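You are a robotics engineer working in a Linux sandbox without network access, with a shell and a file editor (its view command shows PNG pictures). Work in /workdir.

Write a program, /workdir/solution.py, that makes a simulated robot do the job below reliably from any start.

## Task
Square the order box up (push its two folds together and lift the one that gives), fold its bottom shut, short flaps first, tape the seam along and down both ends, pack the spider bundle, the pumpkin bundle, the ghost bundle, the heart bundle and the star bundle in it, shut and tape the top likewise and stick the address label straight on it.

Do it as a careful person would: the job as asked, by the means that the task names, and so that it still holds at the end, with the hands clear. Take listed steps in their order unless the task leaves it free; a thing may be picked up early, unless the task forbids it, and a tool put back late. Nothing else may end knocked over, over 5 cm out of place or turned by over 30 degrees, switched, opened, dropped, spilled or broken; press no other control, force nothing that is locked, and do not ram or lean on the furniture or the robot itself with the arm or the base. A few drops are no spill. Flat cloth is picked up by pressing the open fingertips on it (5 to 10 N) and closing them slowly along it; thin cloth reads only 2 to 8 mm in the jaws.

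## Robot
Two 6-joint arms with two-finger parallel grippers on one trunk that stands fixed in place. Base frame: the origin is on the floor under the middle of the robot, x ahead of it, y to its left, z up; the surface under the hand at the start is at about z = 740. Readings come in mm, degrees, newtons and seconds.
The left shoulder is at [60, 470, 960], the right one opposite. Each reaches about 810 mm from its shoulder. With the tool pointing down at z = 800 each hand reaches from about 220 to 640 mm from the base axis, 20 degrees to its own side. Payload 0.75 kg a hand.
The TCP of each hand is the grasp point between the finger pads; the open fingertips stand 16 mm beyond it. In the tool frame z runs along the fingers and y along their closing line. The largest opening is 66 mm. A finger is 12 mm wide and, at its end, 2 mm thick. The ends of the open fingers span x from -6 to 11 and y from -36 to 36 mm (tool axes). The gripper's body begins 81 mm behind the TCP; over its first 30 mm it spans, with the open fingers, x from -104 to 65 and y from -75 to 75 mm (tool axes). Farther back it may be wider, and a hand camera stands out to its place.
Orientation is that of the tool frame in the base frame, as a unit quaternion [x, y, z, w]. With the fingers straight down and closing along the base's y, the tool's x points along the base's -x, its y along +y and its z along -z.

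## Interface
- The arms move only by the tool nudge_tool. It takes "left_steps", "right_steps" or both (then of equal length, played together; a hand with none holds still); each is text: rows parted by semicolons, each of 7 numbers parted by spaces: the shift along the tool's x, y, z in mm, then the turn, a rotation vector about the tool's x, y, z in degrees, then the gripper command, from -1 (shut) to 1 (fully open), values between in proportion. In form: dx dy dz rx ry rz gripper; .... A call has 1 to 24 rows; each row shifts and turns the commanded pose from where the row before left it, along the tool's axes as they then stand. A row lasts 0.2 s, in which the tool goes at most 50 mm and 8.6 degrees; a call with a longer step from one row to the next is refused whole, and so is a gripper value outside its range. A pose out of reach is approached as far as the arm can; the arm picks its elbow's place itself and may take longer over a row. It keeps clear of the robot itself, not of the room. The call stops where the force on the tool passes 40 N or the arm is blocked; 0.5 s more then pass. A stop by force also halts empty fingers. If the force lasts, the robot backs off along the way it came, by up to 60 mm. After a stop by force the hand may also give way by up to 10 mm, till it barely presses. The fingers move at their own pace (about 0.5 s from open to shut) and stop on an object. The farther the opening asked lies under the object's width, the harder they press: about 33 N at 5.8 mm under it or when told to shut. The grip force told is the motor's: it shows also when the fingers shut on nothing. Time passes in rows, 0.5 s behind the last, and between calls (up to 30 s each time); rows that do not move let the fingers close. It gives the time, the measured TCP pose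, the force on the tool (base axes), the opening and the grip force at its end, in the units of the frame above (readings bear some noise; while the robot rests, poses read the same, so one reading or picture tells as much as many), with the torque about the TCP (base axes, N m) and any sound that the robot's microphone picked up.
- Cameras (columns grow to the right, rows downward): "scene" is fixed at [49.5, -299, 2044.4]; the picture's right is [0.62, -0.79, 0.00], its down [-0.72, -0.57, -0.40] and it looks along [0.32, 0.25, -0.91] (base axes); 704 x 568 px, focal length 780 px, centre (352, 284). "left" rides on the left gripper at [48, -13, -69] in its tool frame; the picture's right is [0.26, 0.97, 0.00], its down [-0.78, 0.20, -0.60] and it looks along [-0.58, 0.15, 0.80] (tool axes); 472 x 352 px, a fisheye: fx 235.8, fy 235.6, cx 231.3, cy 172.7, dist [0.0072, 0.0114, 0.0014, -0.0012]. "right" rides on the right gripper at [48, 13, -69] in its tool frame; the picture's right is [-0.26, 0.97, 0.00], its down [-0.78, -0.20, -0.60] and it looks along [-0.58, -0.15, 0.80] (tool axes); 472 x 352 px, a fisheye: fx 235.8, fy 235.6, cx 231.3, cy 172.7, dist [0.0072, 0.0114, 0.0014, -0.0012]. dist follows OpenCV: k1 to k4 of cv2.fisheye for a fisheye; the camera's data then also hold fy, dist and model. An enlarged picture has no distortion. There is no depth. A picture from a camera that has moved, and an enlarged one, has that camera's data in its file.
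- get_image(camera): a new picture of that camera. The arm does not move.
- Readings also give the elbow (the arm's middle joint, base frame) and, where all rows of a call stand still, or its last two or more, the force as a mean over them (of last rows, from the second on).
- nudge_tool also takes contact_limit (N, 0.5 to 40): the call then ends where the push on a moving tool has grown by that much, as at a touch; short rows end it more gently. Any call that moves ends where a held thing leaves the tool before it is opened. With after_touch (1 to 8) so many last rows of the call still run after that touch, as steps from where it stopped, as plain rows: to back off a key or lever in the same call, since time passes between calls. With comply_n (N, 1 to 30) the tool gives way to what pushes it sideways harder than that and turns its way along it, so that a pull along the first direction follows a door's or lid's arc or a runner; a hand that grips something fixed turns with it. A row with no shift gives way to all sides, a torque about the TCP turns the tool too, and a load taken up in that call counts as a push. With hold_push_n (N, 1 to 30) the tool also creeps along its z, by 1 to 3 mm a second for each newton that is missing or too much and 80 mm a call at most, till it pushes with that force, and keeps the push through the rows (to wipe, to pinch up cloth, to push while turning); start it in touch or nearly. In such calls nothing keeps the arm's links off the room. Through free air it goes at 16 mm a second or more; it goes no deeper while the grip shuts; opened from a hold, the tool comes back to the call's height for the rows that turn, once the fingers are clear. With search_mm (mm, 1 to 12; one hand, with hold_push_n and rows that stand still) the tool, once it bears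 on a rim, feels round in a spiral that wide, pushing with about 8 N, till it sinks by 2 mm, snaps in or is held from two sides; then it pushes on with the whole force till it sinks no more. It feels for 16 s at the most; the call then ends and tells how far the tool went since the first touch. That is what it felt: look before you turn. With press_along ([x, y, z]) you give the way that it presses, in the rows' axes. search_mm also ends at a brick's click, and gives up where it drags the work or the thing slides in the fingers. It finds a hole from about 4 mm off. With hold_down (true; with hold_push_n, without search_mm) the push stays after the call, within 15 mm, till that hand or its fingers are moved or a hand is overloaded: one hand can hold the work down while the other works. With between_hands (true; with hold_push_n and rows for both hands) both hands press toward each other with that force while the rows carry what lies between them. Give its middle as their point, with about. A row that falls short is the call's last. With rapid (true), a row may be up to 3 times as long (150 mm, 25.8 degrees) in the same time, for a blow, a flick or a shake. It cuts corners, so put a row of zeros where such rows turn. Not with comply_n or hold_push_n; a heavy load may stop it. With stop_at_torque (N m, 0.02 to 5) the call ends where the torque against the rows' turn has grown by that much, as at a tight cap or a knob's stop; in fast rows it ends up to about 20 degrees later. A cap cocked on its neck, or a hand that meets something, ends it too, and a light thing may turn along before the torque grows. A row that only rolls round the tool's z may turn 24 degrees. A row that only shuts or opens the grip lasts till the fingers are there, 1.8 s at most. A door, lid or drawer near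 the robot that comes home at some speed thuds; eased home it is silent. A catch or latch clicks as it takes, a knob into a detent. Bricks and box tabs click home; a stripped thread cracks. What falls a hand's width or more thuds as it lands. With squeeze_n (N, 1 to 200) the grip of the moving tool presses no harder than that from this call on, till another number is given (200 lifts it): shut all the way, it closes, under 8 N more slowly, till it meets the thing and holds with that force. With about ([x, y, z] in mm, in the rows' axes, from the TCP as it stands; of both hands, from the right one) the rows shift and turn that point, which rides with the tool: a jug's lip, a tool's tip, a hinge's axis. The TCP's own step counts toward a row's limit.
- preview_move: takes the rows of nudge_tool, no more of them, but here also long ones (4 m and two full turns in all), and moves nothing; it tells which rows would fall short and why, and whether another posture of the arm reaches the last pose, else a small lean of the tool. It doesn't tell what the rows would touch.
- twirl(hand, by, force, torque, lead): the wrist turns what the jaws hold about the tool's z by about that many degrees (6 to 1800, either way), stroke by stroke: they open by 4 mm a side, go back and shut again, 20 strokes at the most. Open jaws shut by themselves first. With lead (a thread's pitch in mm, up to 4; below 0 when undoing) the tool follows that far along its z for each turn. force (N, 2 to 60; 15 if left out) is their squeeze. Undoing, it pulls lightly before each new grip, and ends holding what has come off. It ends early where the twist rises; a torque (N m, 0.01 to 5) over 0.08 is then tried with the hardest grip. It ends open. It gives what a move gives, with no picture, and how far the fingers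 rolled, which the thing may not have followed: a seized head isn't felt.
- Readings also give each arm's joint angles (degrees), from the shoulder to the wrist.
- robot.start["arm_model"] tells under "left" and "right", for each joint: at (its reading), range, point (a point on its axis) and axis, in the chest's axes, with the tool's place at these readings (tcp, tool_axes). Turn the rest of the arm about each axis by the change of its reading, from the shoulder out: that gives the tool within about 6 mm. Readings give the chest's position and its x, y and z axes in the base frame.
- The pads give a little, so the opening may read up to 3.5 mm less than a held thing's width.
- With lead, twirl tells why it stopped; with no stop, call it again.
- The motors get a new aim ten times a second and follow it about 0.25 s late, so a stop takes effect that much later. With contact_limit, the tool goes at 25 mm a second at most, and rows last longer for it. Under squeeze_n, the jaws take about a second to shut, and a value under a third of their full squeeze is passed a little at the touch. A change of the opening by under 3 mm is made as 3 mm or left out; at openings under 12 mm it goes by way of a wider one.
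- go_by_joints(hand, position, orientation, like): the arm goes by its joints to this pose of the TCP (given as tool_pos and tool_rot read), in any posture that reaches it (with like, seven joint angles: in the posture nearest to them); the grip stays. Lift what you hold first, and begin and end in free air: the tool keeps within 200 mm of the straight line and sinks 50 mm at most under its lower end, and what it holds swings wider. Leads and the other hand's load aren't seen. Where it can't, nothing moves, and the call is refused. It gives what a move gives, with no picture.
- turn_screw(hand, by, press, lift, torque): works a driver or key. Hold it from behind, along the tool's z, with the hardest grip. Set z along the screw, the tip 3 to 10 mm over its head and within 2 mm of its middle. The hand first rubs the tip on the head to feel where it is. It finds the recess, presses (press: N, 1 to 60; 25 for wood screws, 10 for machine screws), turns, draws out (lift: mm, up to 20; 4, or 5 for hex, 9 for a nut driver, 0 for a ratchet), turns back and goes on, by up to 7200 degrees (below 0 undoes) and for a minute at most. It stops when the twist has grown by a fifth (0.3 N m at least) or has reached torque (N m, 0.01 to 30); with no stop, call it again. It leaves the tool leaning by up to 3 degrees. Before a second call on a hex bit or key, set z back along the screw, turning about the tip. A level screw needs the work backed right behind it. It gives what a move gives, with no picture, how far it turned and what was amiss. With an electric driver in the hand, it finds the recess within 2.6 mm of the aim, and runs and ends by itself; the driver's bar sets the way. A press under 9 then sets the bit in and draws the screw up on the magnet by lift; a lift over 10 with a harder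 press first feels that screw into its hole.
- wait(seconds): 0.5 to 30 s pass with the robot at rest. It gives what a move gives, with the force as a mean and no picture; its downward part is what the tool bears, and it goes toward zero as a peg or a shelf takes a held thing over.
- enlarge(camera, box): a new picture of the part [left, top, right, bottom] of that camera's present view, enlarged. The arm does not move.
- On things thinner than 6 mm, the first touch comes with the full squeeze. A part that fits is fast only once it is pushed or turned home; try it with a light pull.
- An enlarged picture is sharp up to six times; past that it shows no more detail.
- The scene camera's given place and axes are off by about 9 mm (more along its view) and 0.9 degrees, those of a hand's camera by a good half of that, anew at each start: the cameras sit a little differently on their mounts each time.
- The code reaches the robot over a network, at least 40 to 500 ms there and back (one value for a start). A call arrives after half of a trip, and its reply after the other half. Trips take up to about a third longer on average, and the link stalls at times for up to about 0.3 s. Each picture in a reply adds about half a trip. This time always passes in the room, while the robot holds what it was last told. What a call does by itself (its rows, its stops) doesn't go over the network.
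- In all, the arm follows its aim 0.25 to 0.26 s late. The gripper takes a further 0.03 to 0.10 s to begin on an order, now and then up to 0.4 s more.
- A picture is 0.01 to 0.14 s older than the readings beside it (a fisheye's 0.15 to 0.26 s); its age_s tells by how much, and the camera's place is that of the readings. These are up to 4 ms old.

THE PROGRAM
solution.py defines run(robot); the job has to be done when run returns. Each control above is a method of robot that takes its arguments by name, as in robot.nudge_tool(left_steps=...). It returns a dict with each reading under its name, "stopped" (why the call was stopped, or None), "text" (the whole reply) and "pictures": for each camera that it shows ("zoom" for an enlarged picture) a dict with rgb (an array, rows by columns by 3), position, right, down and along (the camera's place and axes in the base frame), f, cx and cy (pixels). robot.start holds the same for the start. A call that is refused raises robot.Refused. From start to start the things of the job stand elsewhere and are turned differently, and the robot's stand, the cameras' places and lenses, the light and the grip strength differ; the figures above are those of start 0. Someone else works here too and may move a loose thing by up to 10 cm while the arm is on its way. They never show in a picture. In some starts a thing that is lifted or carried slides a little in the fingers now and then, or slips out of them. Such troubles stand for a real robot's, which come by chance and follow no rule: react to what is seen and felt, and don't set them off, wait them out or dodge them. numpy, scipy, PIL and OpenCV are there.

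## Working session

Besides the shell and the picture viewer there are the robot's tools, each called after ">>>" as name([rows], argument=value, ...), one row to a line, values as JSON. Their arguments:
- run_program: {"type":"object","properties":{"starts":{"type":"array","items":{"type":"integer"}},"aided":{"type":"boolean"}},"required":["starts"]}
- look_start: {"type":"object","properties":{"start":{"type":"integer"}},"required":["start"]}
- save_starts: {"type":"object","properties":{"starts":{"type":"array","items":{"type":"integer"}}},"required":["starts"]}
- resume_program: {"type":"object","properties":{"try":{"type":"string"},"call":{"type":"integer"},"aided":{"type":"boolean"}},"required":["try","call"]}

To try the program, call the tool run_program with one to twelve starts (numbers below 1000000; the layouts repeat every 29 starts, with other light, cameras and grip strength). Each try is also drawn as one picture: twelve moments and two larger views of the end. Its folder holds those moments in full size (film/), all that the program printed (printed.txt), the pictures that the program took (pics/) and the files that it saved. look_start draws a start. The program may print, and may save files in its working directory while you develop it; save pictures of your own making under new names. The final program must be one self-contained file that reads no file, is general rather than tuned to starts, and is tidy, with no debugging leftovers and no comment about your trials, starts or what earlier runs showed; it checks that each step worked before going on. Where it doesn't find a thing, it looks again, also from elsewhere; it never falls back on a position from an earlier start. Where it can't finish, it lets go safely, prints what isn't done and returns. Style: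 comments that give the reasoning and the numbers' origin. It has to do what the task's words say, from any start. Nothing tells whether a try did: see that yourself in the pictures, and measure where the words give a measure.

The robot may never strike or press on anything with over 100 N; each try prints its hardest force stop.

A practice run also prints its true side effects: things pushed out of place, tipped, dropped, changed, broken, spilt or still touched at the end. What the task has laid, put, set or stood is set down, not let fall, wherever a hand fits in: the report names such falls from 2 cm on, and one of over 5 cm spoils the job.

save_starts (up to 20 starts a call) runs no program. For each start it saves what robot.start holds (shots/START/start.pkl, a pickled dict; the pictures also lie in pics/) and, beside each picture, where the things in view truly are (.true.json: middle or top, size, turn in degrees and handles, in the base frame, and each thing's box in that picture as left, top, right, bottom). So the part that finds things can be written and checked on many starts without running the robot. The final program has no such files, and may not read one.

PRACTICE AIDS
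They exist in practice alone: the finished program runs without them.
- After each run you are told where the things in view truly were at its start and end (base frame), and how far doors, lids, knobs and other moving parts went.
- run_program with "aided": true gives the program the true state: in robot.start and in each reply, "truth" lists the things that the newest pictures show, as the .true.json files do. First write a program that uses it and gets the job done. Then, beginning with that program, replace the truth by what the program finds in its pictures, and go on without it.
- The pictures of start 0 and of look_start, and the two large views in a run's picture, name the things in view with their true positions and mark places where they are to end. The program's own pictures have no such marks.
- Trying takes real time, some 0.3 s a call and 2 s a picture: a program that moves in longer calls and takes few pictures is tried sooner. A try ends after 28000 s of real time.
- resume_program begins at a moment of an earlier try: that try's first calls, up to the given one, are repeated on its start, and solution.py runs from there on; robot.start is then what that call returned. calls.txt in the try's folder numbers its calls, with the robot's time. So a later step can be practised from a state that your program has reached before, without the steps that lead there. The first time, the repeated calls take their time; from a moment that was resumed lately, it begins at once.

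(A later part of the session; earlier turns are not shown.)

```bash
cd /workdir; sed -n 1,430p src/6_job.py
```

```text
# ---------------------------------------------------------------- the job

def both(poses):
    """A list of poses for both hands, as a path for each."""
    return {hand: [pair[hand] for pair in poses] for hand in HANDS}


def carried(pose, old, new):
    """Where a pose gets to when what it belongs to slides from one place (x, y, yaw) to another."""
    R = spin(2, new[2] - old[2])
    return pose.but(p=R @ (pose.p - [*old[:2], 0]) + [*new[:2], 0], R=R @ pose.R)


def grid(*ranges):
    return np.array(list(itertools.product(*ranges)), float)


def rim(place, u, e, z=TABLE + 5):
    """Points along a rectangle that spans these ranges of u and e."""
    site, t = Site.of(place, z), np.linspace(0, 1, 11)[:, None]
    corners = [site.at(a, b, 0) for a, b in zip(np.repeat(u, 2), (*e, *e[::-1]))]
    return np.vstack([a + (b - a) * t for a, b in zip(corners, corners[1:] + corners[:1])])


class Job(Motion):
    def __init__(self, robot):
        super().__init__(robot, Rig())
        self.box = Box()
        self.board = self.gun = self.label = self.table_edge = self.stand = None

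    # ------------------------------------------------------------ looking

    @property
    def place(self):
        return self.rig.x[Rig.PART['box']]

    @place.setter
    def place(self, place):
        self.rig.x[Rig.PART['box']] = place

    @property
    def top(self):
        return Site.of(self.place, self.box.middle(self.place)[2] + SHORT_HINGE)

    def things(self):
        return ROOM.plus(self.box.panels(self.place))

    def neighbours(self):
        near = Solids.of([PLATE, FAR_SIDE])
        for solids, place in ((BOARD.plus(BUNDLE_ZONE), self.board), (GUN, self.gun), (FEEDER.plus(LABEL), self.label)):
            near = near.plus(at_place(solids, place))
        return near

    def to(self, **poses):
        for hand, pose in poses.items():
            self.travel(hand, pose, self.things())

    def back_off(self):
        """After a trouble: stop pushing, let go of what the fingers pinch, and draw the empty hands back and up."""
        for hand, arm in self.arm.items():
            if arm.load is None:
                pose = arm.pose.but(gap=min(arm.width + 20, OPEN) if arm.width > 1.5 else 0)
                back = pose.moved(-20 * pose.R[:, 2] + 5 * Z)
                for goal in (pose, back, back.moved(max(self.top.c[2] + 100 - back.p[2], 0) * Z)):
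                    with contextlib.suppress(Trouble):
                        self.go(mm=12, rest=3, touching=True, **{hand: goal})

    def again(self, step, times=3):
        """Try a step until it works. Every step begins with a look, so it copes with what a failed try has changed."""
        for _ in range(times - 1):
            try:
                return step()
            except Trouble as trouble:
                say(f'{trouble}; trying again')
                self.back_off()
        return step()

    def park(self, *hands):
        """Out to the sides, where the arms hide least from the scene camera."""
        self.to(**{hand: Pose(np.array([270, 660 * SIDE[hand], 1000]), frame(-Z, y=Y), OPEN) for hand in hands})

    def look_from(self, hand, target, distance, **wishes):
        self.to(**{hand: self.vantage(hand, target, distance, self.things(), **wishes)})
        return self.view(hand)

    def look(self, *cameras, **doubts):
        """Fit the box in pictures from these cameras; tells whether it was found."""
        views = [self.view(camera, self.box.middle(self.place)) for camera in cameras]
        return fit_box(self.rig, self.box, views, **doubts).good

    def see(self, *cameras, **doubts):
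        if not self.look(*cameras, **doubts):
            raise Trouble('the box does not look as it should')

    def find_box(self, shapes):
        """Look anew, with the arms out of the way, and take whichever of these shapes of the box fits best."""
        self.park(*HANDS)
        view, found = self.view('scene'), []
        for shape in shapes:
            rig, box = copy.deepcopy((self.rig, self.box))
            vars(box).update(shape)
            view.eye = rig.eye(view)
            fit = fit_box(rig, box, [view], moved=(60, 15), shear=8, flaps=8)
            found.append((fit.good * fit.share, rig.x, rig.covariance, box))
        share, *best = max(found, key=lambda item: item[0])
        if not share:
            raise Trouble('the box is not to be found')
        self.rig.x, self.rig.covariance, self.box = best

    def survey(self):
        self.place = 450, -100, -90
        self.park(*HANDS)
        overview = self.view('scene')
        self.place, score = find_flat_box([overview])
        self.look('scene', shear=0.1, flaps=0.3, tilt=0.2)
        views = {'scene': [overview]}
        for hand in HANDS:
            views[hand] = [self.look_from(hand, self.box.middle(self.place), distance, wish=wish) for wish, distance in (
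                ((50, 60, 90), 420), ((-40, 40, -80), 330), ((0, 90, 0), 380), ((-60, 80, 40), 330))]
            target = np.array([440, 190, 770] if hand == 'left' else [470, -420, 780])
            views[hand].append(self.look_from(hand, target, 400, steep=65))
            self.rig.see_fingers(views[hand])
            for view in views[hand][:4]:
                view.eye = self.rig.eye(view)
                fit_box(self.rig, self.box, [view], shear=0.1, flaps=0.3, tilt=0.2)
            if hand == 'left':
                self.park(hand)
        overview.eye, left, right = self.rig.eye(overview), views['left'][-1], views['right'][-1]
        left.eye, right.eye = self.rig.eye(left), self.rig.eye(right)
        self.table_edge = find_table_edge([overview])
        self.board, a = find_board([overview, left], at_place(FLAT_BOX, self.place))
        self.gun, b = find_gun([overview, right])
        self.label, c = find_label([overview, right])
        say('edge', self.table_edge, 'board', self.board, 'gun', self.gun, 'label', self.label, 'scores', np.array([score, a, b, c]) * 100)

    # ------------------------------------------------------------ choosing places

    def ease(self, poses, things=None, load=None):
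        """How well the hands do at these (hand, pose): degrees to spare in the joints, or mm to the things if fewer."""
        worst = math.inf
        for hand, pose in poses:
            q = self.rig.joints(hand, pose)
            if q is None:
                return -50
            worst = min(worst, spare(q), q[2] - 22)      # the elbow is as good as straight at 22 degrees
            if things is not None:
                middles, radii = balls(hand, q + self.rig.x[Rig.PART[hand][:6]], pose.gap or 0, load)
                worst = min(worst, (things.distance(middles[:-7]) - radii[:-7]).min())
        return worst

    def room_for_box(self, place, near):
        """How far the standing box would be from its neighbours; its middle also stays well over the table."""
        return min(near.distance(rim(place, (-114, 114), (-79, 79))).min() - 8, (place[0] - self.table_edge - 70) / 2)

    def best_place(self, ease_at, wish, *ranges, stay=False):
        """The place for the standing box where it has room and the hands do best; of good ones, the nearest to a wish.
        If it may stay, it does so wherever that is nearly as good."""
        near = self.neighbours()

        def score(place):
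            return min(self.room_for_box(place, near), 14, ease_at(place, near))

        best, most = None, -math.inf
        for place in sorted(grid(*ranges), key=lambda place: norm(place - wish)):
            far = norm(place - wish) / 30
            if min(self.room_for_box(place, near), 14) - far > most and score(place) - far > most:
                best, most = place, score(place) - far
        if stay and score(self.place) > min(score(best) - 2, 7):
            best = self.place.copy()
        say('place', ease_at.__qualname__.split('.')[1], best, 'room %.0f ease %.0f' % (self.room_for_box(best, near), ease_at(best, near)))
        return best

    def choose_stand(self, z):
        """Where to shut flaps that are hinged at height z. The left hand's reach to the far flap is what limits it."""
        def ease_at(place, near):
            top = Site.of(place, z)
            poses = [(hand, on_short_flap(top, hand, angle, off)) for hand in HANDS for angle, off in ((0, 18), (90, 0), (70, 30))]
            poses += [(hand, on_long_flap(top, hand, angle)) for hand in HANDS for angle in (0, 90)]
            poses += [('right', between_short_flaps(top, 100, 33)), *astride_short_flaps(top, 15, 95).items()]
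            if z > TABLE + 120:
                poses += [('right', on_upper_flap(Site.of(place, TABLE + 140), 90, -10, -8, 0))]
            return self.ease(poses, near)

        return self.best_place(ease_at, [355, -105, -38], range(310, 421, 10), range(-180, -39, 10), range(-56, -20, 7))

    def choose_taping(self):
        """Where to tape. The right hand's reach to the left end, with the gun laid back, is what limits it."""
        def ease_at(place, near):
            top = Site.of(place, self.top.c[2])
            gun = [with_roller(top, HANGING, *point) for point in ((150, 30), (140, -52, -6), (-135, 10, 66), (-135, -52, 66), (-215, -10, 20))]
            hands = [('left', beside_seam(top, 0)), ('left', across_seam(top, 0)), *at_corners(top._replace(c=top.at(0, 0, -35)), out=20).items()]
            return min(self.ease([('right', pose) for pose in gun], near, gun_balls(HANGING)), self.ease(hands, near))

        return self.best_place(ease_at, [375, -110, -28], range(325, 436, 10), range(-180, -49, 10), range(-49, -6, 7), stay=True)

    def choose_packing(self):
        """Only the left hand reaches the board, and only the right one gets into the box at all the leans needed.
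        So the box needs a place on the right, and beside it a spot where the bundles change hands."""
        near, upright = self.neighbours(), Box.upright()

        def box_score(place):
            room = self.room_for_box(place, near)
            poses = [*by_short_flaps(Site.of(place, TABLE + 91)).items()]
            poses += [('right', in_slot(place, bundle.slot).moved(up * Z)) for bundle in BUNDLES for up in (0, 190)]
            return min(room, self.ease(poses)) if room > -10 else room - 50

        def at_spot(hand, spot, flip=0):
            return hand, at_bundle(Site.of(spot + [0, 0, flip], TABLE + BUNDLE_HEIGHT), PACKING_LEAN)

        spots = []
        for spot in grid(range(300, 461, 20), range(-120, 81, 20), range(0, 360, 30)):
            room = min(near.distance(np.array([*spot[:2], TABLE + 5])) - 48, spot[0] - self.table_edge - 50)
            if room > -5:
                poses = [at_spot('right', spot), max((at_spot('left', spot, flip) for flip in (0, 180)), key=lambda pose: self.ease([pose]))]
                spots.append((min(room, self.ease(poses, near)), spot, poses))
        spots = sorted(spots, key=lambda spot: -spot[0])[:150]
        hands = [[balls(hand, self.rig.joints(hand, pose), OPEN) for hand, pose in poses] for score, _, poses in spots if score > -50]
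        middles, radii = (np.array([np.concatenate([hand[k] for hand in pair]) for pair in hands]) for k in (0, 1))

        def with_spot(place):
            score = box_score(place)
            if score < -10:
                return score, place, spots[0][1]
            panels = upright.panels(place)
            free = np.minimum((panels.distance(middles) - radii).min(1) - 8, [
                panels.distance(np.array([*spot[:2], TABLE + 20])) - 50 for _, spot, _ in spots[:len(hands)]])
            scores = np.minimum(free, [spot[0] for spot in spots[:len(hands)]])
            return min(score, scores.max()), place, spots[scores.argmax()][1]

        score, self.packing, self.spot = max(map(with_spot, grid(range(320, 461, 20), range(-290, -149, 20), range(-120, -49, 10))),
                                             key=lambda found: min(found[0], 12) - norm(found[1] - [390, -200, -90]) / 40)
        say('packing', self.packing, self.spot, score)

    def choose_landing(self):
        """Where to land the box that is turned over: at the place for packing, if the hands get there."""
        def ease_at(place, near):
            path = turning_over(self.place, place)[26:]
            poses = [at_corners(*step) for step in path] + [at_corners(*path[-1], out=35)]
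            if not all(self.arm[hand].reaches(*way, degrees=0) for hand, way in both(poses).items()):
                return -50
            return self.ease([item for pair in poses[-2:] for item in pair.items()], near) + 11

        return self.best_place(ease_at, self.packing, range(320, 461, 20), range(-290, -109, 20), range(-120, -49, 10))

    def flap_slant(self, place):
        """The slant at which the right hand best takes the lying tube by its flap, and how well it does."""
        middle, near = Site.of(place, TABLE + CARD + HALF_WIDE), self.neighbours()
        ease = {slant: self.ease([('right', pose) for pose in (
            on_upper_flap(middle, 0, -20, 12, slant), on_upper_flap(middle, 0, 30, 12, slant),
            *(standing_up(place, self.stand, slant, t) for t in (0.3, 0.6, 1)))], near) for slant in (0, 15, 30)}
        slant = max(ease, key=lambda slant: min(ease[slant], 8) - slant / 100)
        return slant, ease[slant]

    def way_to_room(self):
        """Places through which the flat box can slide to where the hands do better at it; None if it may stay."""
        near, old = self.neighbours(), self.place.copy()

        def room(place):
            return near.distance(rim(place, (-112, 262), (-122, 122))).min()

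        def score(place, floor=-math.inf):
            """The slower tests are left out once it is below the floor."""
            flat, least = Site.of(place, TABLE), 10
            # The left wall leans out over the neighbours while it is bent past square.
            for test in (lambda: (flat.at(HALF_WIDE, 0, 0)[0] - self.table_edge - 100) / 2, lambda: room(place) - 4,
                         lambda: near.distance(rim(place, (-185, -184), (-122, 122), TABLE + 45)).min() - 4,
                         lambda: self.ease(at_folds(flat, 15, (3, 3)).items(), near), lambda: self.flap_slant(place)[1]):
                if least > floor:
                    least = min(least, test())
            return least

        best, most = None, score(old) + 2
        middle = Site.of(old, 0).at(HALF_WIDE, 0, 0)
        places = [np.array([*(middle + [dx, dy, 0] - HALF_WIDE * heading(yaw))[:2], yaw])
                  for dx, dy, yaw in grid(range(-90, 91, 15), range(-75, 76, 15), range(-126, -73, 6))] if most < 6 else []
        for place in sorted(places, key=lambda place: norm((place - old) * [1, 1, 2])):
            far, way = norm((place - old) * [1, 1, 2]) / 60, np.linspace(old, place, 9)
            worth = score(place, most + far) - far
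            if worth > most and min(map(room, way)) > min(room(old) - 1, 3):
                best, most = way, worth
        say('room', old, score(old), None if best is None else (best[-1], score(best[-1])))
        return best

    # ------------------------------------------------------------ squaring

    def make_room(self):
        """Slide the flat box under the fingertips. It slips a little under them, so it may take several goes."""
        for _ in range(4):
            way = self.way_to_room()
            if way is None:
                return

            def worth(hand, u, e, lean):
                poses = [(hand, on_flat_box(place, hand, u, e, lean).moved(up * Z)) for place in way[::4] for up in (0, 90)]
                return min(self.ease(poses), self.ease(poses[::2], self.neighbours()), 7) - lean / 20 - abs(u - HALF_WIDE + 140 * SIDE[hand]) / 60

            choices = {'left': grid((-85, -20, 50), (0, -95), range(0, 41, 5)), 'right': grid((215,), (0,), range(0, 41, 5))}
            how = {hand: max(choices[hand], key=lambda how: worth(hand, *how)) for hand in HANDS}
            log('leans', how, [worth(hand, *how[hand]) for hand in HANDS])
            paths = {hand: [on_flat_box(place, hand, *how[hand]) for place in way] for hand in HANDS}
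            self.to(**{hand: path[0].moved(90 * Z) for hand, path in paths.items()})
            self.see('left', 'right', 'scene', moved=(6, 2), shear=0.1)
            if norm(self.place - way[0]) > 15:
                continue
            self.go(**{hand: path[0].moved(15 * Z) for hand, path in paths.items()})
            self.go(mm=8, touching=True, **{hand: [pose.but(push=-6 * Z) for pose in path] for hand, path in paths.items()})
            self.go(**{hand: [path[-1].moved(up * Z) for up in (5, 90)] for hand, path in paths.items()})
            self.place = way[-1]
            self.see('left', 'right', 'scene', moved=(40, 20), shear=0.1)

    def open_folds(self, seam):
        """Push the folds together and lift the right one, by a tip that high over the table. Gives the table's height."""
        left, right = self.arm['left'], self.arm['right']
        self.make_room()
        planned = self.place.copy()
        self.to(**at_folds(Site.of(planned, TABLE), 15, (100, 100)))
        self.see('left', 'right', 'scene', moved=(4, 1), shear=0.1)
        if norm(self.place - planned) > 15:
            raise Trouble('the box has been moved')
        flat = Site.of(self.place, TABLE)
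        self.go(**both([at_folds(flat, 15, (up, up)) for up in (80, 12)]))
        # The right tip has to find the seam between two layers of card, so the table's height is felt first.
        self.feel_down(**at_folds(flat, 15, (2, 2)))
        table = np.array([left.pose.p[2], right.pose.p[2]]) - TABLE

        def tips(out, push, lift=0):
            """The left tip stays on the table, where it cannot ride up over its fold."""
            poses = at_folds(flat, out, table + (0, seam + lift), push)
            return {**poses, 'left': poses['left'].but(push=poses['left'].push - 5 * Z)}

        self.go(mm=5, right=tips(12, 0, 5)['right'])
        self.go(mm=4, right=tips(7, 0)['right'])
        self.settle('right')
        self.go(mm=3, touching=True, left=tips(0, 4)['left'])
        self.go(mm=3, touching=True, right=tips(-3, 0)['right'])
        # The creases buckle under some 25 N. The readings are led to 29 N, since the robot stops at 40.
        push, spans = 10, []
        for lift in (0, 0, 0, 25):
            self.go(mm=3, touching=True, **tips(0, push, lift))
            spans.append(norm(right.pose.p - left.pose.p))
            push += min(0.6 * (29 - (right.force - left.force) @ flat.u / 2), 32 - push, 4 if lift else 10)
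        peek()
        self.go(mm=5, touching=True, left=tips(0, push)['left'], right=tips(-6, push, 60)['right'])
        peek()
        # A box that opens is 8 mm shorter from fold to fold by now; one that tilts as a plate is not.
        shorter = spans[2] - norm(right.pose.p - left.pose.p)
        log('span', np.array(spans), shorter)
        self.box.shear = 28
        if shorter > 3 and self.look('scene', moved=(25, 8), shear=8) and self.box.shear > 15:
            return table[1]
        self.box.shear = FLAT
        self.go(mm=6, touching=True, **both([tips(0, 6, 4), tips(15, 0, 4)]))
        raise Trouble('the fold did not give')

    def raise_walls(self, table):
        """Swing the walls up, with the left tip as a stop, and on past square: their creases spring back by 50 degrees."""
        flat = Site.of(self.place, TABLE + table)
        stop = self.arm['left'].pose.but(push=5 * flat.u)
        rising = [at_rising_fold(flat, shear) for shear in np.linspace(min(self.box.shear + 3, 70), 76, 7)]
        self.go(mm=7, touching=True, left=[stop] * len(rising), right=[pose.but(push=5 * unit(stop.p - pose.p)) for pose in rising])
        # The stop has to make way for the left wall. From then on a push downward keeps the box from sliding.
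        pinning = -14 * Z - 3 * flat.u
        self.go(mm=7, touching=True, left=stop, right=at_rising_fold(flat, 79, pinning))
        self.go(mm=12, touching=True, left=[stop.but(push=ZERO).moved(out * flat.u + up * Z) for out, up in ((-12, 10), (-50, 65), (-120, 130))],
                right=[at_rising_fold(flat, shear, pinning) for shear in (82, 88, 96)])
        peek()
        self.park('left')
        self.go(mm=7, touching=True, right=[at_rising_fold(flat, shear, -down * Z - on * flat.u)
                                            for shear, down, on in ((105, 13, 3), (115, 9, 1), (125, 7, 0), (136, 6, 0))])
        peek()
        log('height', self.arm['right'].pose.p[2] - flat.c[2])
        self.go(mm=8, touching=True, right=[at_rising_fold(flat, shear, -2 * Z) for shear in range(128, 87, -8)])
        self.go(right=[self.arm['right'].aim.but(push=ZERO).moved(out * flat.u + up * Z) for out, up in ((5, 25), (60, 70))])

    def square_up(self):
        seams = itertools.cycle((6.5, 5, 8, 4))
        table = self.again(lambda: self.open_folds(next(seams)), times=6)
        for _ in range(3):
            self.raise_walls(table)
            self.box.shear = 85
            if not self.look('scene', 'right', moved=(60, 12), shear=8):
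                self.find_box({'shear': shear} for shear in range(10, 111, 20))
            if self.box.shear > 70:
                return
            flat = Site.of(self.place, TABLE + table)
            right = at_rising_fold(flat, self.box.shear)
            self.to(left=at_folds(flat, 15, (100, 0))['left'], right=right.moved(25 * flat.u + 60 * Z))
            self.go(mm=10, left=at_folds(flat, 10, (4, 0))['left'], right=right.moved(10 * flat.u))
            self.settle('right')
            self.go(mm=4, touching=True, left=at_folds(flat, 0, (2, 0))['left'], right=right)
        raise Trouble('the box does not stay square')

    def stand_up(self):
        """Take the tube by its upper near flap and stand it on its far flaps, at the place where it is to be shut."""
        slant, _ = self.flap_slant(self.place)

        def lying():
            return Site.of(self.place, TABLE + CARD + HALF_WIDE)._replace(c=self.box.middle(self.place))

        def held(middle, depth):
            return on_upper_flap(middle, 0, depth, 12, slant).moved(HALF_WIDE * cos(self.box.shear) * middle.u)

        self.to(right=held(lying(), -35).moved(30 * Z).but(gap=54))
        self.see('right', 'scene', moved=(4, 1))
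        self.go(right=held(lying(), -15).moved(6 * Z))
        self.go(mm=10, right=held(lying(), 30))
        self.grip(right=0)
        log('width', self.arm['right'].width)
        middle = np.r_[lying().c[:2], self.place[2]]
        path = [standing_up(middle, self.stand, slant, t) for t in np.linspace(0, 1, 10)]
        path = [pose.moved(HALF_WIDE * cos(self.box.shear) * heading(yaw)) for pose, yaw in zip(path, np.linspace(middle[2], self.stand[2], 10))]
        self.go(mm=12, deg=4, touching=True, right=path)
        self.go(mm=5, touching=True, right=path[-1].moved(-40 * Z))
        peek()
        self.grip(right=54)
        self.go(mm=12, right=path[-1].moved(20 * Z - 8 * heading(self.stand[2] + 90)))
        self.box.lying, self.place = False, self.stand
        self.see('scene', 'right', moved=(40, 15), shear=8, flaps=5)

    # ------------------------------------------------------------ shutting

    def lock_square(self):
        """A short flap that leans in by 16 degrees keeps the tube square, but only a square tube lets it in.
        So both are gripped, which squares it, and the right one is bent in while the left hand makes way."""
        self.to(**{hand: pose.but(gap=50) for hand, pose in astride_short_flaps(self.top, 12, 115).items()})
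        self.see('left', 'right', 'scene', moved=(4, 1), shear=3)
        top = self.top
        self.go(**astride_short_flaps(top, 8, 88))
        self.go(mm=12, **astride_short_flaps(top, 4, 50))
        self.grip(left=0, right=0)
```

```bash
cd /workdir; sed -n 430,850p src/6_job.py
```

```text
        self.grip(left=0, right=0)
        peek()
        self.go(deg=4, touching=True, **both([astride_short_flaps(top, angle, 50) for angle in (10, 20, 30, 42)]))
        peek()
        self.grip(left=OPEN, right=OPEN)
        self.go(**astride_short_flaps(top, 25, 115))
        self.box.shear, self.box.flaps = 89, np.array([0, 17, 0, -17.0])
        self.see('left', 'right', 'scene', moved=(20, 8), shear=3, flaps=(3, 8, 3, 8))

    def fold_short_flaps(self, most=130):
        """Card springs back by some 55 degrees, so the flaps are pushed on into the box. Both go at once: one
        alone would slide the box."""
        begin = dict(zip(HANDS, self.box.flaps[[3, 1]]))
        self.to(**{hand: on_short_flap(self.top, hand, begin[hand], 18).moved(45 * Z) for hand in HANDS})
        self.see('left', 'right', moved=(4, 1))
        top = self.top
        self.go(**{hand: on_short_flap(top, hand, begin[hand], 12) for hand in HANDS})
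        path = [{hand: on_short_flap(top, hand, begin[hand] + (40 - begin[hand]) * t) for hand in HANDS} for t in (0, 0.25, 0.5, 0.75)]
        path += [{hand: on_short_flap(top, hand, angle) for hand in HANDS} for angle in range(40, most + 1, 10)]
        self.go(mm=6, touching=True, **both(path[:7]))
        peek()
        self.go(mm=6, touching=True, **both(path[7:]))
        peek()
        self.call('wait', seconds=20)
        self.go(mm=8, touching=True, **both([{hand: on_short_flap(top, hand, angle, 1) for hand in HANDS} for angle in range(most - 10, 59, -10)]))
        self.go(**{hand: on_short_flap(top, hand, 50, 25).moved(40 * Z) for hand in HANDS})
        self.box.flaps = np.array([0, 76, 0, 76.0])
        self.see('left', 'right', 'scene', moved=(20, 8), flaps=(3, 6, 3, 6))

    def fold_long_flaps(self):
        """The long flaps jam on short ones that stand up at all. So the right hand holds these down until the far
        flap lies over them, and then fetches the near one."""
        self.to(left=on_long_flap(self.top, 'left', 0, 50), right=between_short_flaps(self.top, 85, 33))
        self.see('left', 'right', 'scene', moved=(4, 1))
        top = self.top
        self.go(right=between_short_flaps(top, 60, 33))
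        self.settle('right')
        self.go(mm=10, right=between_short_flaps(top, 1, 33))
        self.grip(right=60)
        self.go(mm=5, touching=True, right=between_short_flaps(top, -15, 60))
        peek()
        self.go(left=on_long_flap(top, 'left', 0, 10))
        self.go(mm=5, touching=True, left=[on_long_flap(top, 'left', angle, force=force)
                                           for angle, force in ((3, 10), (10, 10), (20, 10), (30, 10), (42, 6))])
        peek()
        self.grip(right=33)
        self.go(mm=15, right=between_short_flaps(top, 100, 33).moved(-13 * top.e))
        self.box.flaps = np.array([0, 88, 42, 88.0])
        self.to(right=on_long_flap(top, 'right', 0, 35))
        self.go(right=on_long_flap(top, 'right', 0, 10))
        self.go(mm=5, touching=True, right=[on_long_flap(top, 'right', angle, force=10) for angle in (3, 10, 20, 30)])
        peek()
        self.go(mm=6, touching=True, **both([{hand: on_long_flap(top, hand, angle, force=6) for hand in HANDS} for angle in (45, 54, 62, 71, 80, 90)]))
        peek()
        self.call('wait', seconds=15)
        self.go(mm=10, touching=True, **both([{hand: on_long_flap(top, hand, angle, up) for hand in HANDS} for angle, up in ((70, 3), (62, 45))]))
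        self.box.flaps = np.array([45, 88, 45, 88.0])
        self.see('left', 'right', 'scene', moved=(20, 8), flaps=(10, 2, 10, 2))

    # ------------------------------------------------------------ taping

    def take_gun(self):
        arm = self.arm['right']
        self.to(right=at_handle(self.gun, 190).moved(-20 * heading(self.gun[2])).but(gap=54))
        self.go(right=arm.aim.but(R=arm.aim.R @ spin(1, 25)))
        view = self.view('right')
        self.gun = refine([view], HANDLE.plus(HUB), red_like, self.gun)
        shot(view, at_place(HANDLE.plus(HUB), self.gun)); log('gun', self.gun, true_thing('red tape gun'))
        self.go(right=[at_handle(self.gun, up) for up in (110, 55)])
        self.settle('right')
        self.go(mm=12, right=at_handle(self.gun))
        self.settle('right', mm=2)
        self.grip(right=0)
        self.go(mm=8, rest=3, touching=True, right=at_handle(self.gun, 110))
        self.go(mm=20, right=at_handle(self.gun, 320))
        self.hold_gun(HANGING)

    def hold_gun(self, grasp):
        arm, self.grasp = self.arm['right'], grasp
        arm.contact = grasp.p + grasp.R @ ROLLER
        arm.load = gun_balls(grasp)

    def see_gun(self, mm, deg):
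        """Measure how the gun sits in the fingers. The left camera looks along the seam, the scene camera across it."""
        arm, grasp = self.arm['right'], self.grasp
        tool, load, arm.load = arm.pose, arm.load, None
        views = [self.view('left', masked=()), self.view('scene', tool.p + tool.R @ arm.contact)]
        arm.load = load

        def changed(x):
            R = turn(x[3:]) @ grasp.R
            return Pose(grasp.p + x[:3] + (grasp.R - R) @ ROLLER / 4, R)

        def solids_at(x):
            return TAPE.placed(*changed(x)[:2]).placed(tool.p, tool.R)

        fit = fit_outline(views, solids_at, lambda x: [view.eye for view in views], tape_like, np.zeros(6),
                          np.diag([mm, mm / 2, mm, deg, deg, deg]) ** 2)
        [shot(view, solids_at(fit.x)) for view in views]; log('gunfit', fit.good, fit.points, '%.2f' % fit.share, fit.x)
        if fit.share > 0.3:
            self.hold_gun(changed(fit.x))
        log('roller', self.roller(), true_roller(self))
        return fit.good

    def roller(self):
        """Where the roller's axis is by the readings: (u, e, z) from the middle of the shut flaps' surface."""
        arm, top = self.arm['right'], self.top
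        return (arm.pose.p + arm.pose.R @ arm.contact - top.at(0, 0, 1.5 * CARD)) @ np.column_stack([top.u, top.e, Z])

    def hold_flaps(self):
        self.to(left=across_seam(self.top, 110))
        self.settle('left')
        self.see('left', 'scene', moved=(4, 1), flaps=(5, 1, 5, 1))
        top = self.top
        self.go(mm=8, touching=True, left=[across_seam(top, 60), across_seam(top, 0, 5), across_seam(top, 0, 17)])
        self.box.flaps = np.full(4, 90.0)
        self.see('left', 'scene', moved=(10, 4), flaps=1)

    def twist_gun(self, deg):
        """The handle has 6 degrees of play to either side in the fingers, which a push on the roller takes up."""
        R = self.grasp.R @ spin(2, deg + math.degrees(math.asin(self.grasp.R[1, 0])))
        self.hold_gun(Pose(self.grasp.p + (self.grasp.R - R) @ (32 * X), R))

    def roll(self, u, z, lean=8, push=(0, 0), skew=(0, 0)):
        """Bring the roller's axis there. The tape's pull and the joints' friction put it off by up to 15 mm, which
        the readings show, so the aim is corrected. Where the roller presses, the aim follows it instead: the push is
        right only if it is reckoned from where the card is met."""
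        self.sounds = []
        pressed = np.array([push[0], 0, push[1]]) != 0
        self.sunk = self.sunk * pressed
        for _ in range(3):
            top = self.top._replace(c=self.top.at(*(self.drift + self.sunk)))
            self.go(mm=6, deg=3, touching=True, right=with_roller(top, self.grasp, u, z, lean, push, skew))
            miss = self.roller() - [u, 0, z] - self.sunk
            self.drift = np.clip(self.drift - 0.7 * miss * ~pressed, -20, 20)
            self.sunk = np.clip(self.sunk + 0.7 * miss * pressed, -12, 12)
            if norm(miss * [1, 1.7, 1]) < 5:
                break
        log('roll', (u, z, lean, push), self.roller(), self.drift, self.sunk, true_roller(self), self.sounds)

    def tape_start(self):
        self.hold_gun(HANGING)
        self.drift = self.sunk = ZERO
        self.to(right=with_roller(self.top, self.grasp, 110, 70))
        self.go(right=with_roller(self.top, self.grasp, 100, 35))
        self.see_gun(9, 4)
        self.go(right=with_roller(self.top, self.grasp, 100, 28))
        self.see_gun(4, 2)
        self.go(right=[with_roller(self.top, self.grasp, *point) for point in ((150, 30), (145, -45, -6))])

    def tape_first(self):
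        wall = HALF_LONG + CARD + ROLLER_RADIUS
        self.roll(wall + 10, -50, -6)
        self.twist_gun(6)
        for z in (-52, -28, -4):
            self.roll(wall, z, 0, (-4, 0))
        self.roll(wall + 2, 28)
        self.roll(90, 28)
        self.see_gun(4, 3)
        for u in (88, 52):
            self.roll(u, 12, push=(0, -4.5))

    def tape_rest(self):
        top = self.top
        self.go(mm=10, touching=True, left=[across_seam(top, 0), across_seam(top, 45)])
        self.go(left=beside_seam(top, 40))
        self.go(mm=8, touching=True, left=[beside_seam(top, 0), beside_seam(top, 0, 17)])
        self.look('scene', moved=(6, 2), flaps=1)
        for u, lean in ((10, 8), (-30, 15), (-70, 25), (-102, 35)):
            self.roll(u, 12, lean, (0, -4.5))

    def tape_end(self):
        wall = HALF_LONG + CARD + ROLLER_RADIUS
        self.roll(-108, 26, 50)
        self.twist_gun(0)
        self.roll(-wall - 10, 18, 62)
        self.roll(-wall - 8, 2, 66)
        self.twist_gun(-6)
        for z in (-10, -30, -52):
            self.roll(-wall, z, 61, (4.5, 0))
        self.view('scene', self.top.c)

    def tape_cut(self):
        wall = HALF_LONG + CARD + ROLLER_RADIUS
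        top = self.top
        for lean in (48, 38, 28):
            self.roll(-wall, -52, lean, (3, 0))
        self.roll(-wall - 30, -50, 30)
        self.roll(-wall - 100, -10, 20)
        self.roll(-wall - 70, 70)
        self.go(mm=10, left=[beside_seam(top, 0), beside_seam(top, 60)])

    def put_gun_back(self):
        arm = self.arm['right']
        self.to(right=laying_gun(self.gun, HANG).moved(130 * Z).but(gap=0))
        self.go(mm=10, right=laying_gun(self.gun, HANG).moved(40 * Z))
        self.go(mm=6, touching=True, right=[laying_gun(self.gun, hang) for hang in np.linspace(HANG, 0, 7)])
        peek(); log('gun', self.gun, true_thing('red tape gun'))
        self.grip(right=54)
        arm.load, arm.contact = None, ZERO
        self.go(right=at_handle(self.gun, 130))
        peek(); log('gun', self.gun, true_thing('red tape gun'))

    def tape_shows(self):
        """Whether the tape runs all along the seam and at least 35 mm down both ends."""
        self.to(**at_corners(Site.of(self.place, self.top.c[2] + 25), out=50))
        views = [self.view(camera, self.top.c) for camera in (*HANDS, 'scene')]
        fit_box(self.rig, self.box, views, moved=(10, 4), flaps=3)
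        top, end = self.top, HALF_LONG + CARD
        parts = [(views, [(u, e, 1.5 * CARD) for u in range(-100, 101, 20) for e in (-12, 12)]),
                 (views[:1], [(-end, e, z) for z in range(-5, -66, -10) for e in (-12, 12)]),
                 (views[1:2], [(end, e, z) for z in range(-5, -66, -10) for e in (-12, 12)])]
        for seen, spots in parts:
            points = np.array([[top.at(*spot) for spot in spots]])
            for view in seen:
                say('tape', view.camera[0], ''.join('?' if v != v else str(min(9, max(0, int(7 * v)))) for v in log_ratio(view.sample(view.pixels(points)), 1, 2)[0]))

    def take_corners(self, z, slope, force):
        self.to(**at_corners(Site.of(self.place, z + 60), slope, out=50))
        self.see('left', 'right', 'scene', moved=(6, 2), flaps=2)
        site = Site.of(self.place, z)
        self.go(**at_corners(site, slope, out=20))
        self.settle(*HANDS, mm=3)
        self.go(mm=4, touching=True, rest=2, **both([at_corners(site, slope), at_corners(site, slope, force=force)]))

    def leave_corners(self, site, slope, rolled, up):
        self.go(mm=5, touching=True, **at_corners(site, slope, rolled, out=5))
        self.go(mm=12, **both([at_corners(site._replace(c=site.c + rise * Z), slope, rolled, out=35) for rise in (5, up)]))

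    def slide_box(self, new):
        """Shift the box between both hands, when its flaps are folded and give no hold."""
        if norm((new - self.place) * [1, 1, 2]) < 10:
            return
        z = self.top.c[2] - 35
        self.take_corners(z, 50, 6)
        self.go(mm=6, deg=2, touching=True, **both([at_corners(Site.of(place, z), force=6) for place in np.linspace(self.place, new, 4)]))
        self.leave_corners(Site.of(new, z), 50, 0, 90)
        self.place = new
        self.see('left', 'right', 'scene', moved=(15, 6), flaps=4)

    def turn_over(self):
        """Hold the box between both hands and roll it over in the air, where its flaps swing clear of all."""
        self.choose_packing()
        new = self.choose_landing()
        site, slope, _ = turning_over(self.place, new)[0]
        self.take_corners(site.c[2], slope, 10)
        path = turning_over(self.place, new)
        for first in range(0, len(path), 9):
            self.go(mm=12, deg=4, touching=True, **both([at_corners(*step, force=13) for step in path[first:first + 9]]))
            peek()
        self.leave_corners(*path[-1], 130)
        self.box.far_flaps, self.box.flaps, self.place = 90, np.zeros(4), new
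        self.see('left', 'right', 'scene', moved=(20, 8), flaps=4)

    # ------------------------------------------------------------ packing

    def carry_open_box(self, new):
        """Lift it a little by its short flaps and set it down at the new place."""
        if norm(new - self.place) < 10:
            return
        self.to(**{hand: pose.but(gap=50) for hand, pose in by_short_flaps(self.top, 75).items()})
        self.see('left', 'right', 'scene', moved=(4, 1))
        old, poses = self.place.copy(), by_short_flaps(self.top)
        self.go(mm=10, touching=True, **poses)
        self.grip(left=0, right=0)
        path = [(old, 14)] + [(place, 14) for place in np.linspace(old, new, 6)[1:]] + [(new, -1)]
        self.go(mm=10, deg=4, touching=True, **{hand: [carried(pose, old, place).moved(up * Z) for place, up in path] for hand, pose in poses.items()})
        peek()
        self.grip(left=50, right=50)
        self.place = new
        self.go(mm=12, **by_short_flaps(self.top, 75))
        self.see('left', 'right', 'scene', moved=(15, 6), flaps=6)

    def locate_bundles(self, bundles):
        """Their places and the heights of their tops, which depend on whether they lie on the board or on the table."""
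        self.park(*HANDS)
        view = self.view('scene', np.array([*self.board[:2], TABLE + 30]))
        for bundle, place in find_bundles([view], bundles, self.board, BOARD_TOP + BUNDLE_HEIGHT).items():
            on_board = at_place(BOARD, self.board).distance(np.array([*place[:2], TABLE + 5])) < 5
            z = (BOARD_TOP if on_board else TABLE) + BUNDLE_HEIGHT
            self.bundles[bundle] = refine_bundle(view, bundle, place, z), z
            log('locate', bundle.name, self.bundles[bundle], true_thing(bundle.name + ' bundle'))

    def take_bundle(self, hand, bundle, place, grip):
        """grip gives the hand's pose for a place of the bundle. The hand's own camera has the last word."""
        arm, pose = self.arm[hand], grip(place)
        self.to(**{hand: pose.moved(-75 * pose.R[:, 2])})
        self.settle(hand, mm=3)
        view = self.view(hand)
        place = refine_bundle(view, bundle, place, pose.p[2] + GRIP_DEPTH)
        log('seen', bundle.name, place, true_thing(bundle.name + ' bundle')); shot_bundle(view, bundle, place, pose.p[2] + GRIP_DEPTH)
        pose = grip(place)
        self.go(mm=15, **{hand: pose.moved(-30 * pose.R[:, 2])})
        self.settle(hand)
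        self.go(mm=8, **{hand: pose})
        self.grip(**{hand: 0})
        log('width', arm.width, true_thing(bundle.name + ' bundle'))
        arm.load = np.array([[0, 0, 3, 42.0]])
        self.go(mm=15, **{hand: arm.aim.moved(70 * Z)})
        log('held', arm.width, true_thing(bundle.name + ' bundle'))

    def set_down(self, hand, pose, up):
        self.go(mm=15, touching=True, **{hand: pose.moved(15 * Z)})
        self.go(mm=5, touching=True, **{hand: pose})
        self.grip(**{hand: OPEN})
        self.arm[hand].load = None
        self.go(mm=15, **{hand: self.arm[hand].aim.moved(up * Z)})

    def hand_over(self, bundle, place, z):
        """The left hand brings a bundle to the spot, leaning as far as its reach asks for. Gives its place there."""
        things = Solids.of([PLATE]).plus(self.box.panels(self.place))

        def taking(place, flip, lean, tilt):
            return at_bundle(Site.of(place + [0, 0, bundle.closing + flip], z), lean, tilt)

        def leaving(flip, lean):
            return at_bundle(Site.of(self.spot + [0, 0, flip], TABLE + BUNDLE_HEIGHT - 1), lean).but(gap=0)

        def worth(flip, lean, tilt, spot_flip):
            """A tilt takes up some of the opening, which has only 11 mm to spare."""
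            pose = taking(place, flip, lean, tilt)
            ease = self.ease([('left', pose), ('left', pose.moved(70 * Z)), ('left', leaving(spot_flip, lean))], things)
            return min(ease, 9) - abs(tilt) / 5 - abs(lean - PACKING_LEAN) / 20

        flip, lean, tilt, spot_flip = max(itertools.product((0, 180), (0, 12, 23, 35), range(-20, 21, 5), (0, 180)), key=lambda how: worth(*how))
        log('how', flip, lean, tilt, spot_flip, worth(flip, lean, tilt, spot_flip))
        self.take_bundle('left', bundle, place, lambda place: taking(place, flip, lean, tilt))
        self.to(left=leaving(spot_flip, lean).moved(75 * Z))
        self.settle('left', mm=3)
        self.set_down('left', leaving(spot_flip, lean), 90)
        self.to(left=Pose(np.array([340, 280, 950.0]), frame(-Z, x=Y)))
        return self.spot + [0, 0, spot_flip - flip - bundle.closing]

    def stow(self, bundle, place):
        def grip(place):
            """A long bundle is taken off its middle, to keep it from the wall."""
            site = Site.of(place + [0, 0, bundle.closing + flip], TABLE + BUNDLE_HEIGHT)
            return at_bundle(site, PACKING_LEAN).moved(-max(0, bundle.length / 2 - 33) * site.e)

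        flip = 180 * (cos(place[2] + bundle.closing - self.spot[2]) < 0)
        self.take_bundle('right', bundle, place, grip)
        self.to(right=in_slot(self.place, bundle.slot).moved(190 * Z).but(gap=0))
        self.see('right', 'scene', moved=(4, 1))
        slot = in_slot(self.place, bundle.slot).but(gap=0)
        self.go(right=slot.moved(160 * Z))
        self.settle('right')
        self.go(mm=15, right=slot.moved(70 * Z))
        self.settle('right')
        self.set_down('right', slot, 190)
        peek(); log('stowed', true_in_box(self, bundle.name + ' bundle'))

    def pack(self, bundle):
        place, z = self.bundles[bundle]
        self.stow(bundle, self.hand_over(bundle, place, z))

    def ready_to_pack(self):
        self.carry_open_box(self.packing)
        self.bundles = {}
        self.locate_bundles(BUNDLES)

    # ------------------------------------------------------------ the label

    def choose_labelling(self):
        def ease_at(place, near):
            top = Site.of(place, self.top.c[2])
            label = label_site(top)
            poses = [('right', pinching(label, *point)) for point in ((-36, 3), (-20, 70), (-75, 15))]
            poses += [('left', on_label(label, u, e)) for u in (-50, 50) for e in (-22, 22)]
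            poses += at_corners(top._replace(c=top.at(0, 0, -35)), out=20).items()
            fetching = [('right', pinching(Site.of(self.label, LABEL_HEIGHT), u, 0, gap=30)) for u in (-36, -65)]
            return min(self.ease(poses, near), self.ease(fetching, self.box.panels(place)))

        return self.best_place(ease_at, self.place, range(325, 436, 10), range(-180, -29, 10), range(-70, -20, 7), stay=True)

    def take_label(self):
        view = self.look_from('right', np.array([*self.label[:2], LABEL_HEIGHT]), 210, steep=60)
        self.label = refine_label(view, self.label, LABEL_HEIGHT)
        shot(view, at_place(LABEL, self.label)); log('label', self.label, true_thing('address label'))
        label = Site.of(self.label, LABEL_HEIGHT)
        self.to(right=pinching(label, -70, 60, gap=30))
        self.go(mm=15, right=pinching(label, -65, 0, gap=30))
        self.settle('right')
        self.go(mm=8, right=pinching(label, -36, 4, gap=30))
        self.grip(right=0)
        self.go(mm=6, touching=True, right=[pinching(label, u, up) for u, up in ((-32, 25), (-25, 55), (-25, 110))])
        self.view('right'); peek(); log('label', true_thing('address label'))

    def lay_label(self):
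        label = label_site(self.top)
        self.to(right=pinching(label, -10, 110), left=on_label(label, 110, 0, 60))
        self.go(mm=10, right=pinching(label, -14, 68))
        self.view('left'); log('label', true_thing('address label'))
        self.go(mm=6, touching=True, right=[pinching(label, u, up) for u, up in ((-24, 42), (-32, 22), (-36, 8))])
        self.go(left=on_label(label, 15, 0, 15))
        self.go(mm=5, touching=True, left=[on_label(label, 15, 0), on_label(label, 15, 0, 0, 6)])
        self.go(rest=3, touching=True, right=pinching(label, -36, 9, gap=12))
        self.go(mm=6, touching=True, right=[pinching(label, u, up, gap=12) for u, up in ((-60, 9), (-75, 25))])
        self.park('right')
        log('label', true_thing('address label'))
        for e in (0, -20, 20):
            for u in (-44, 44):
                self.go(mm=10, touching=True, left=[on_label(label, 0, e, 6), on_label(label, 0, e, 0, 5), on_label(label, u, e, 0, 5), on_label(label, u, e, 8)])
        self.go(left=on_label(label, 60, 0, 70))
        self.park('left')
        view = self.view('scene', label.c)
        say('label', refine_label(view, np.r_[label.c[:2], yaw_of(label.u)], label.c[2]), self.place, true_thing('address label'), true_box())

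    def steps(self):
        shut = [('short', self.fold_short_flaps), ('long', self.fold_long_flaps), ('slide', lambda: self.slide_box(self.choose_taping())),
                ('gun', self.take_gun), ('hold', self.hold_flaps), ('t0', self.tape_start), ('t1', self.tape_first), ('t2', self.tape_rest), ('t3', self.tape_end),
                ('cut', self.tape_cut), ('back', self.put_gun_back), ('check', self.tape_shows)]
        return [('find the things', self.survey), ('choose', lambda: setattr(self, 'stand', self.choose_stand(TABLE + 163.5))), ('square', self.square_up), ('stand', self.stand_up),
                ('lock', self.lock_square), *shut, ('turn', self.turn_over), ('ready', self.ready_to_pack),
                *[(bundle.name, lambda bundle=bundle: self.pack(bundle)) for bundle in BUNDLES],
                ('to stand', lambda: self.carry_open_box(self.choose_stand(self.top.c[2]))), *shut,
                ('slide', lambda: self.slide_box(self.choose_labelling())), ('label', self.take_label), ('lay', self.lay_label)]
```

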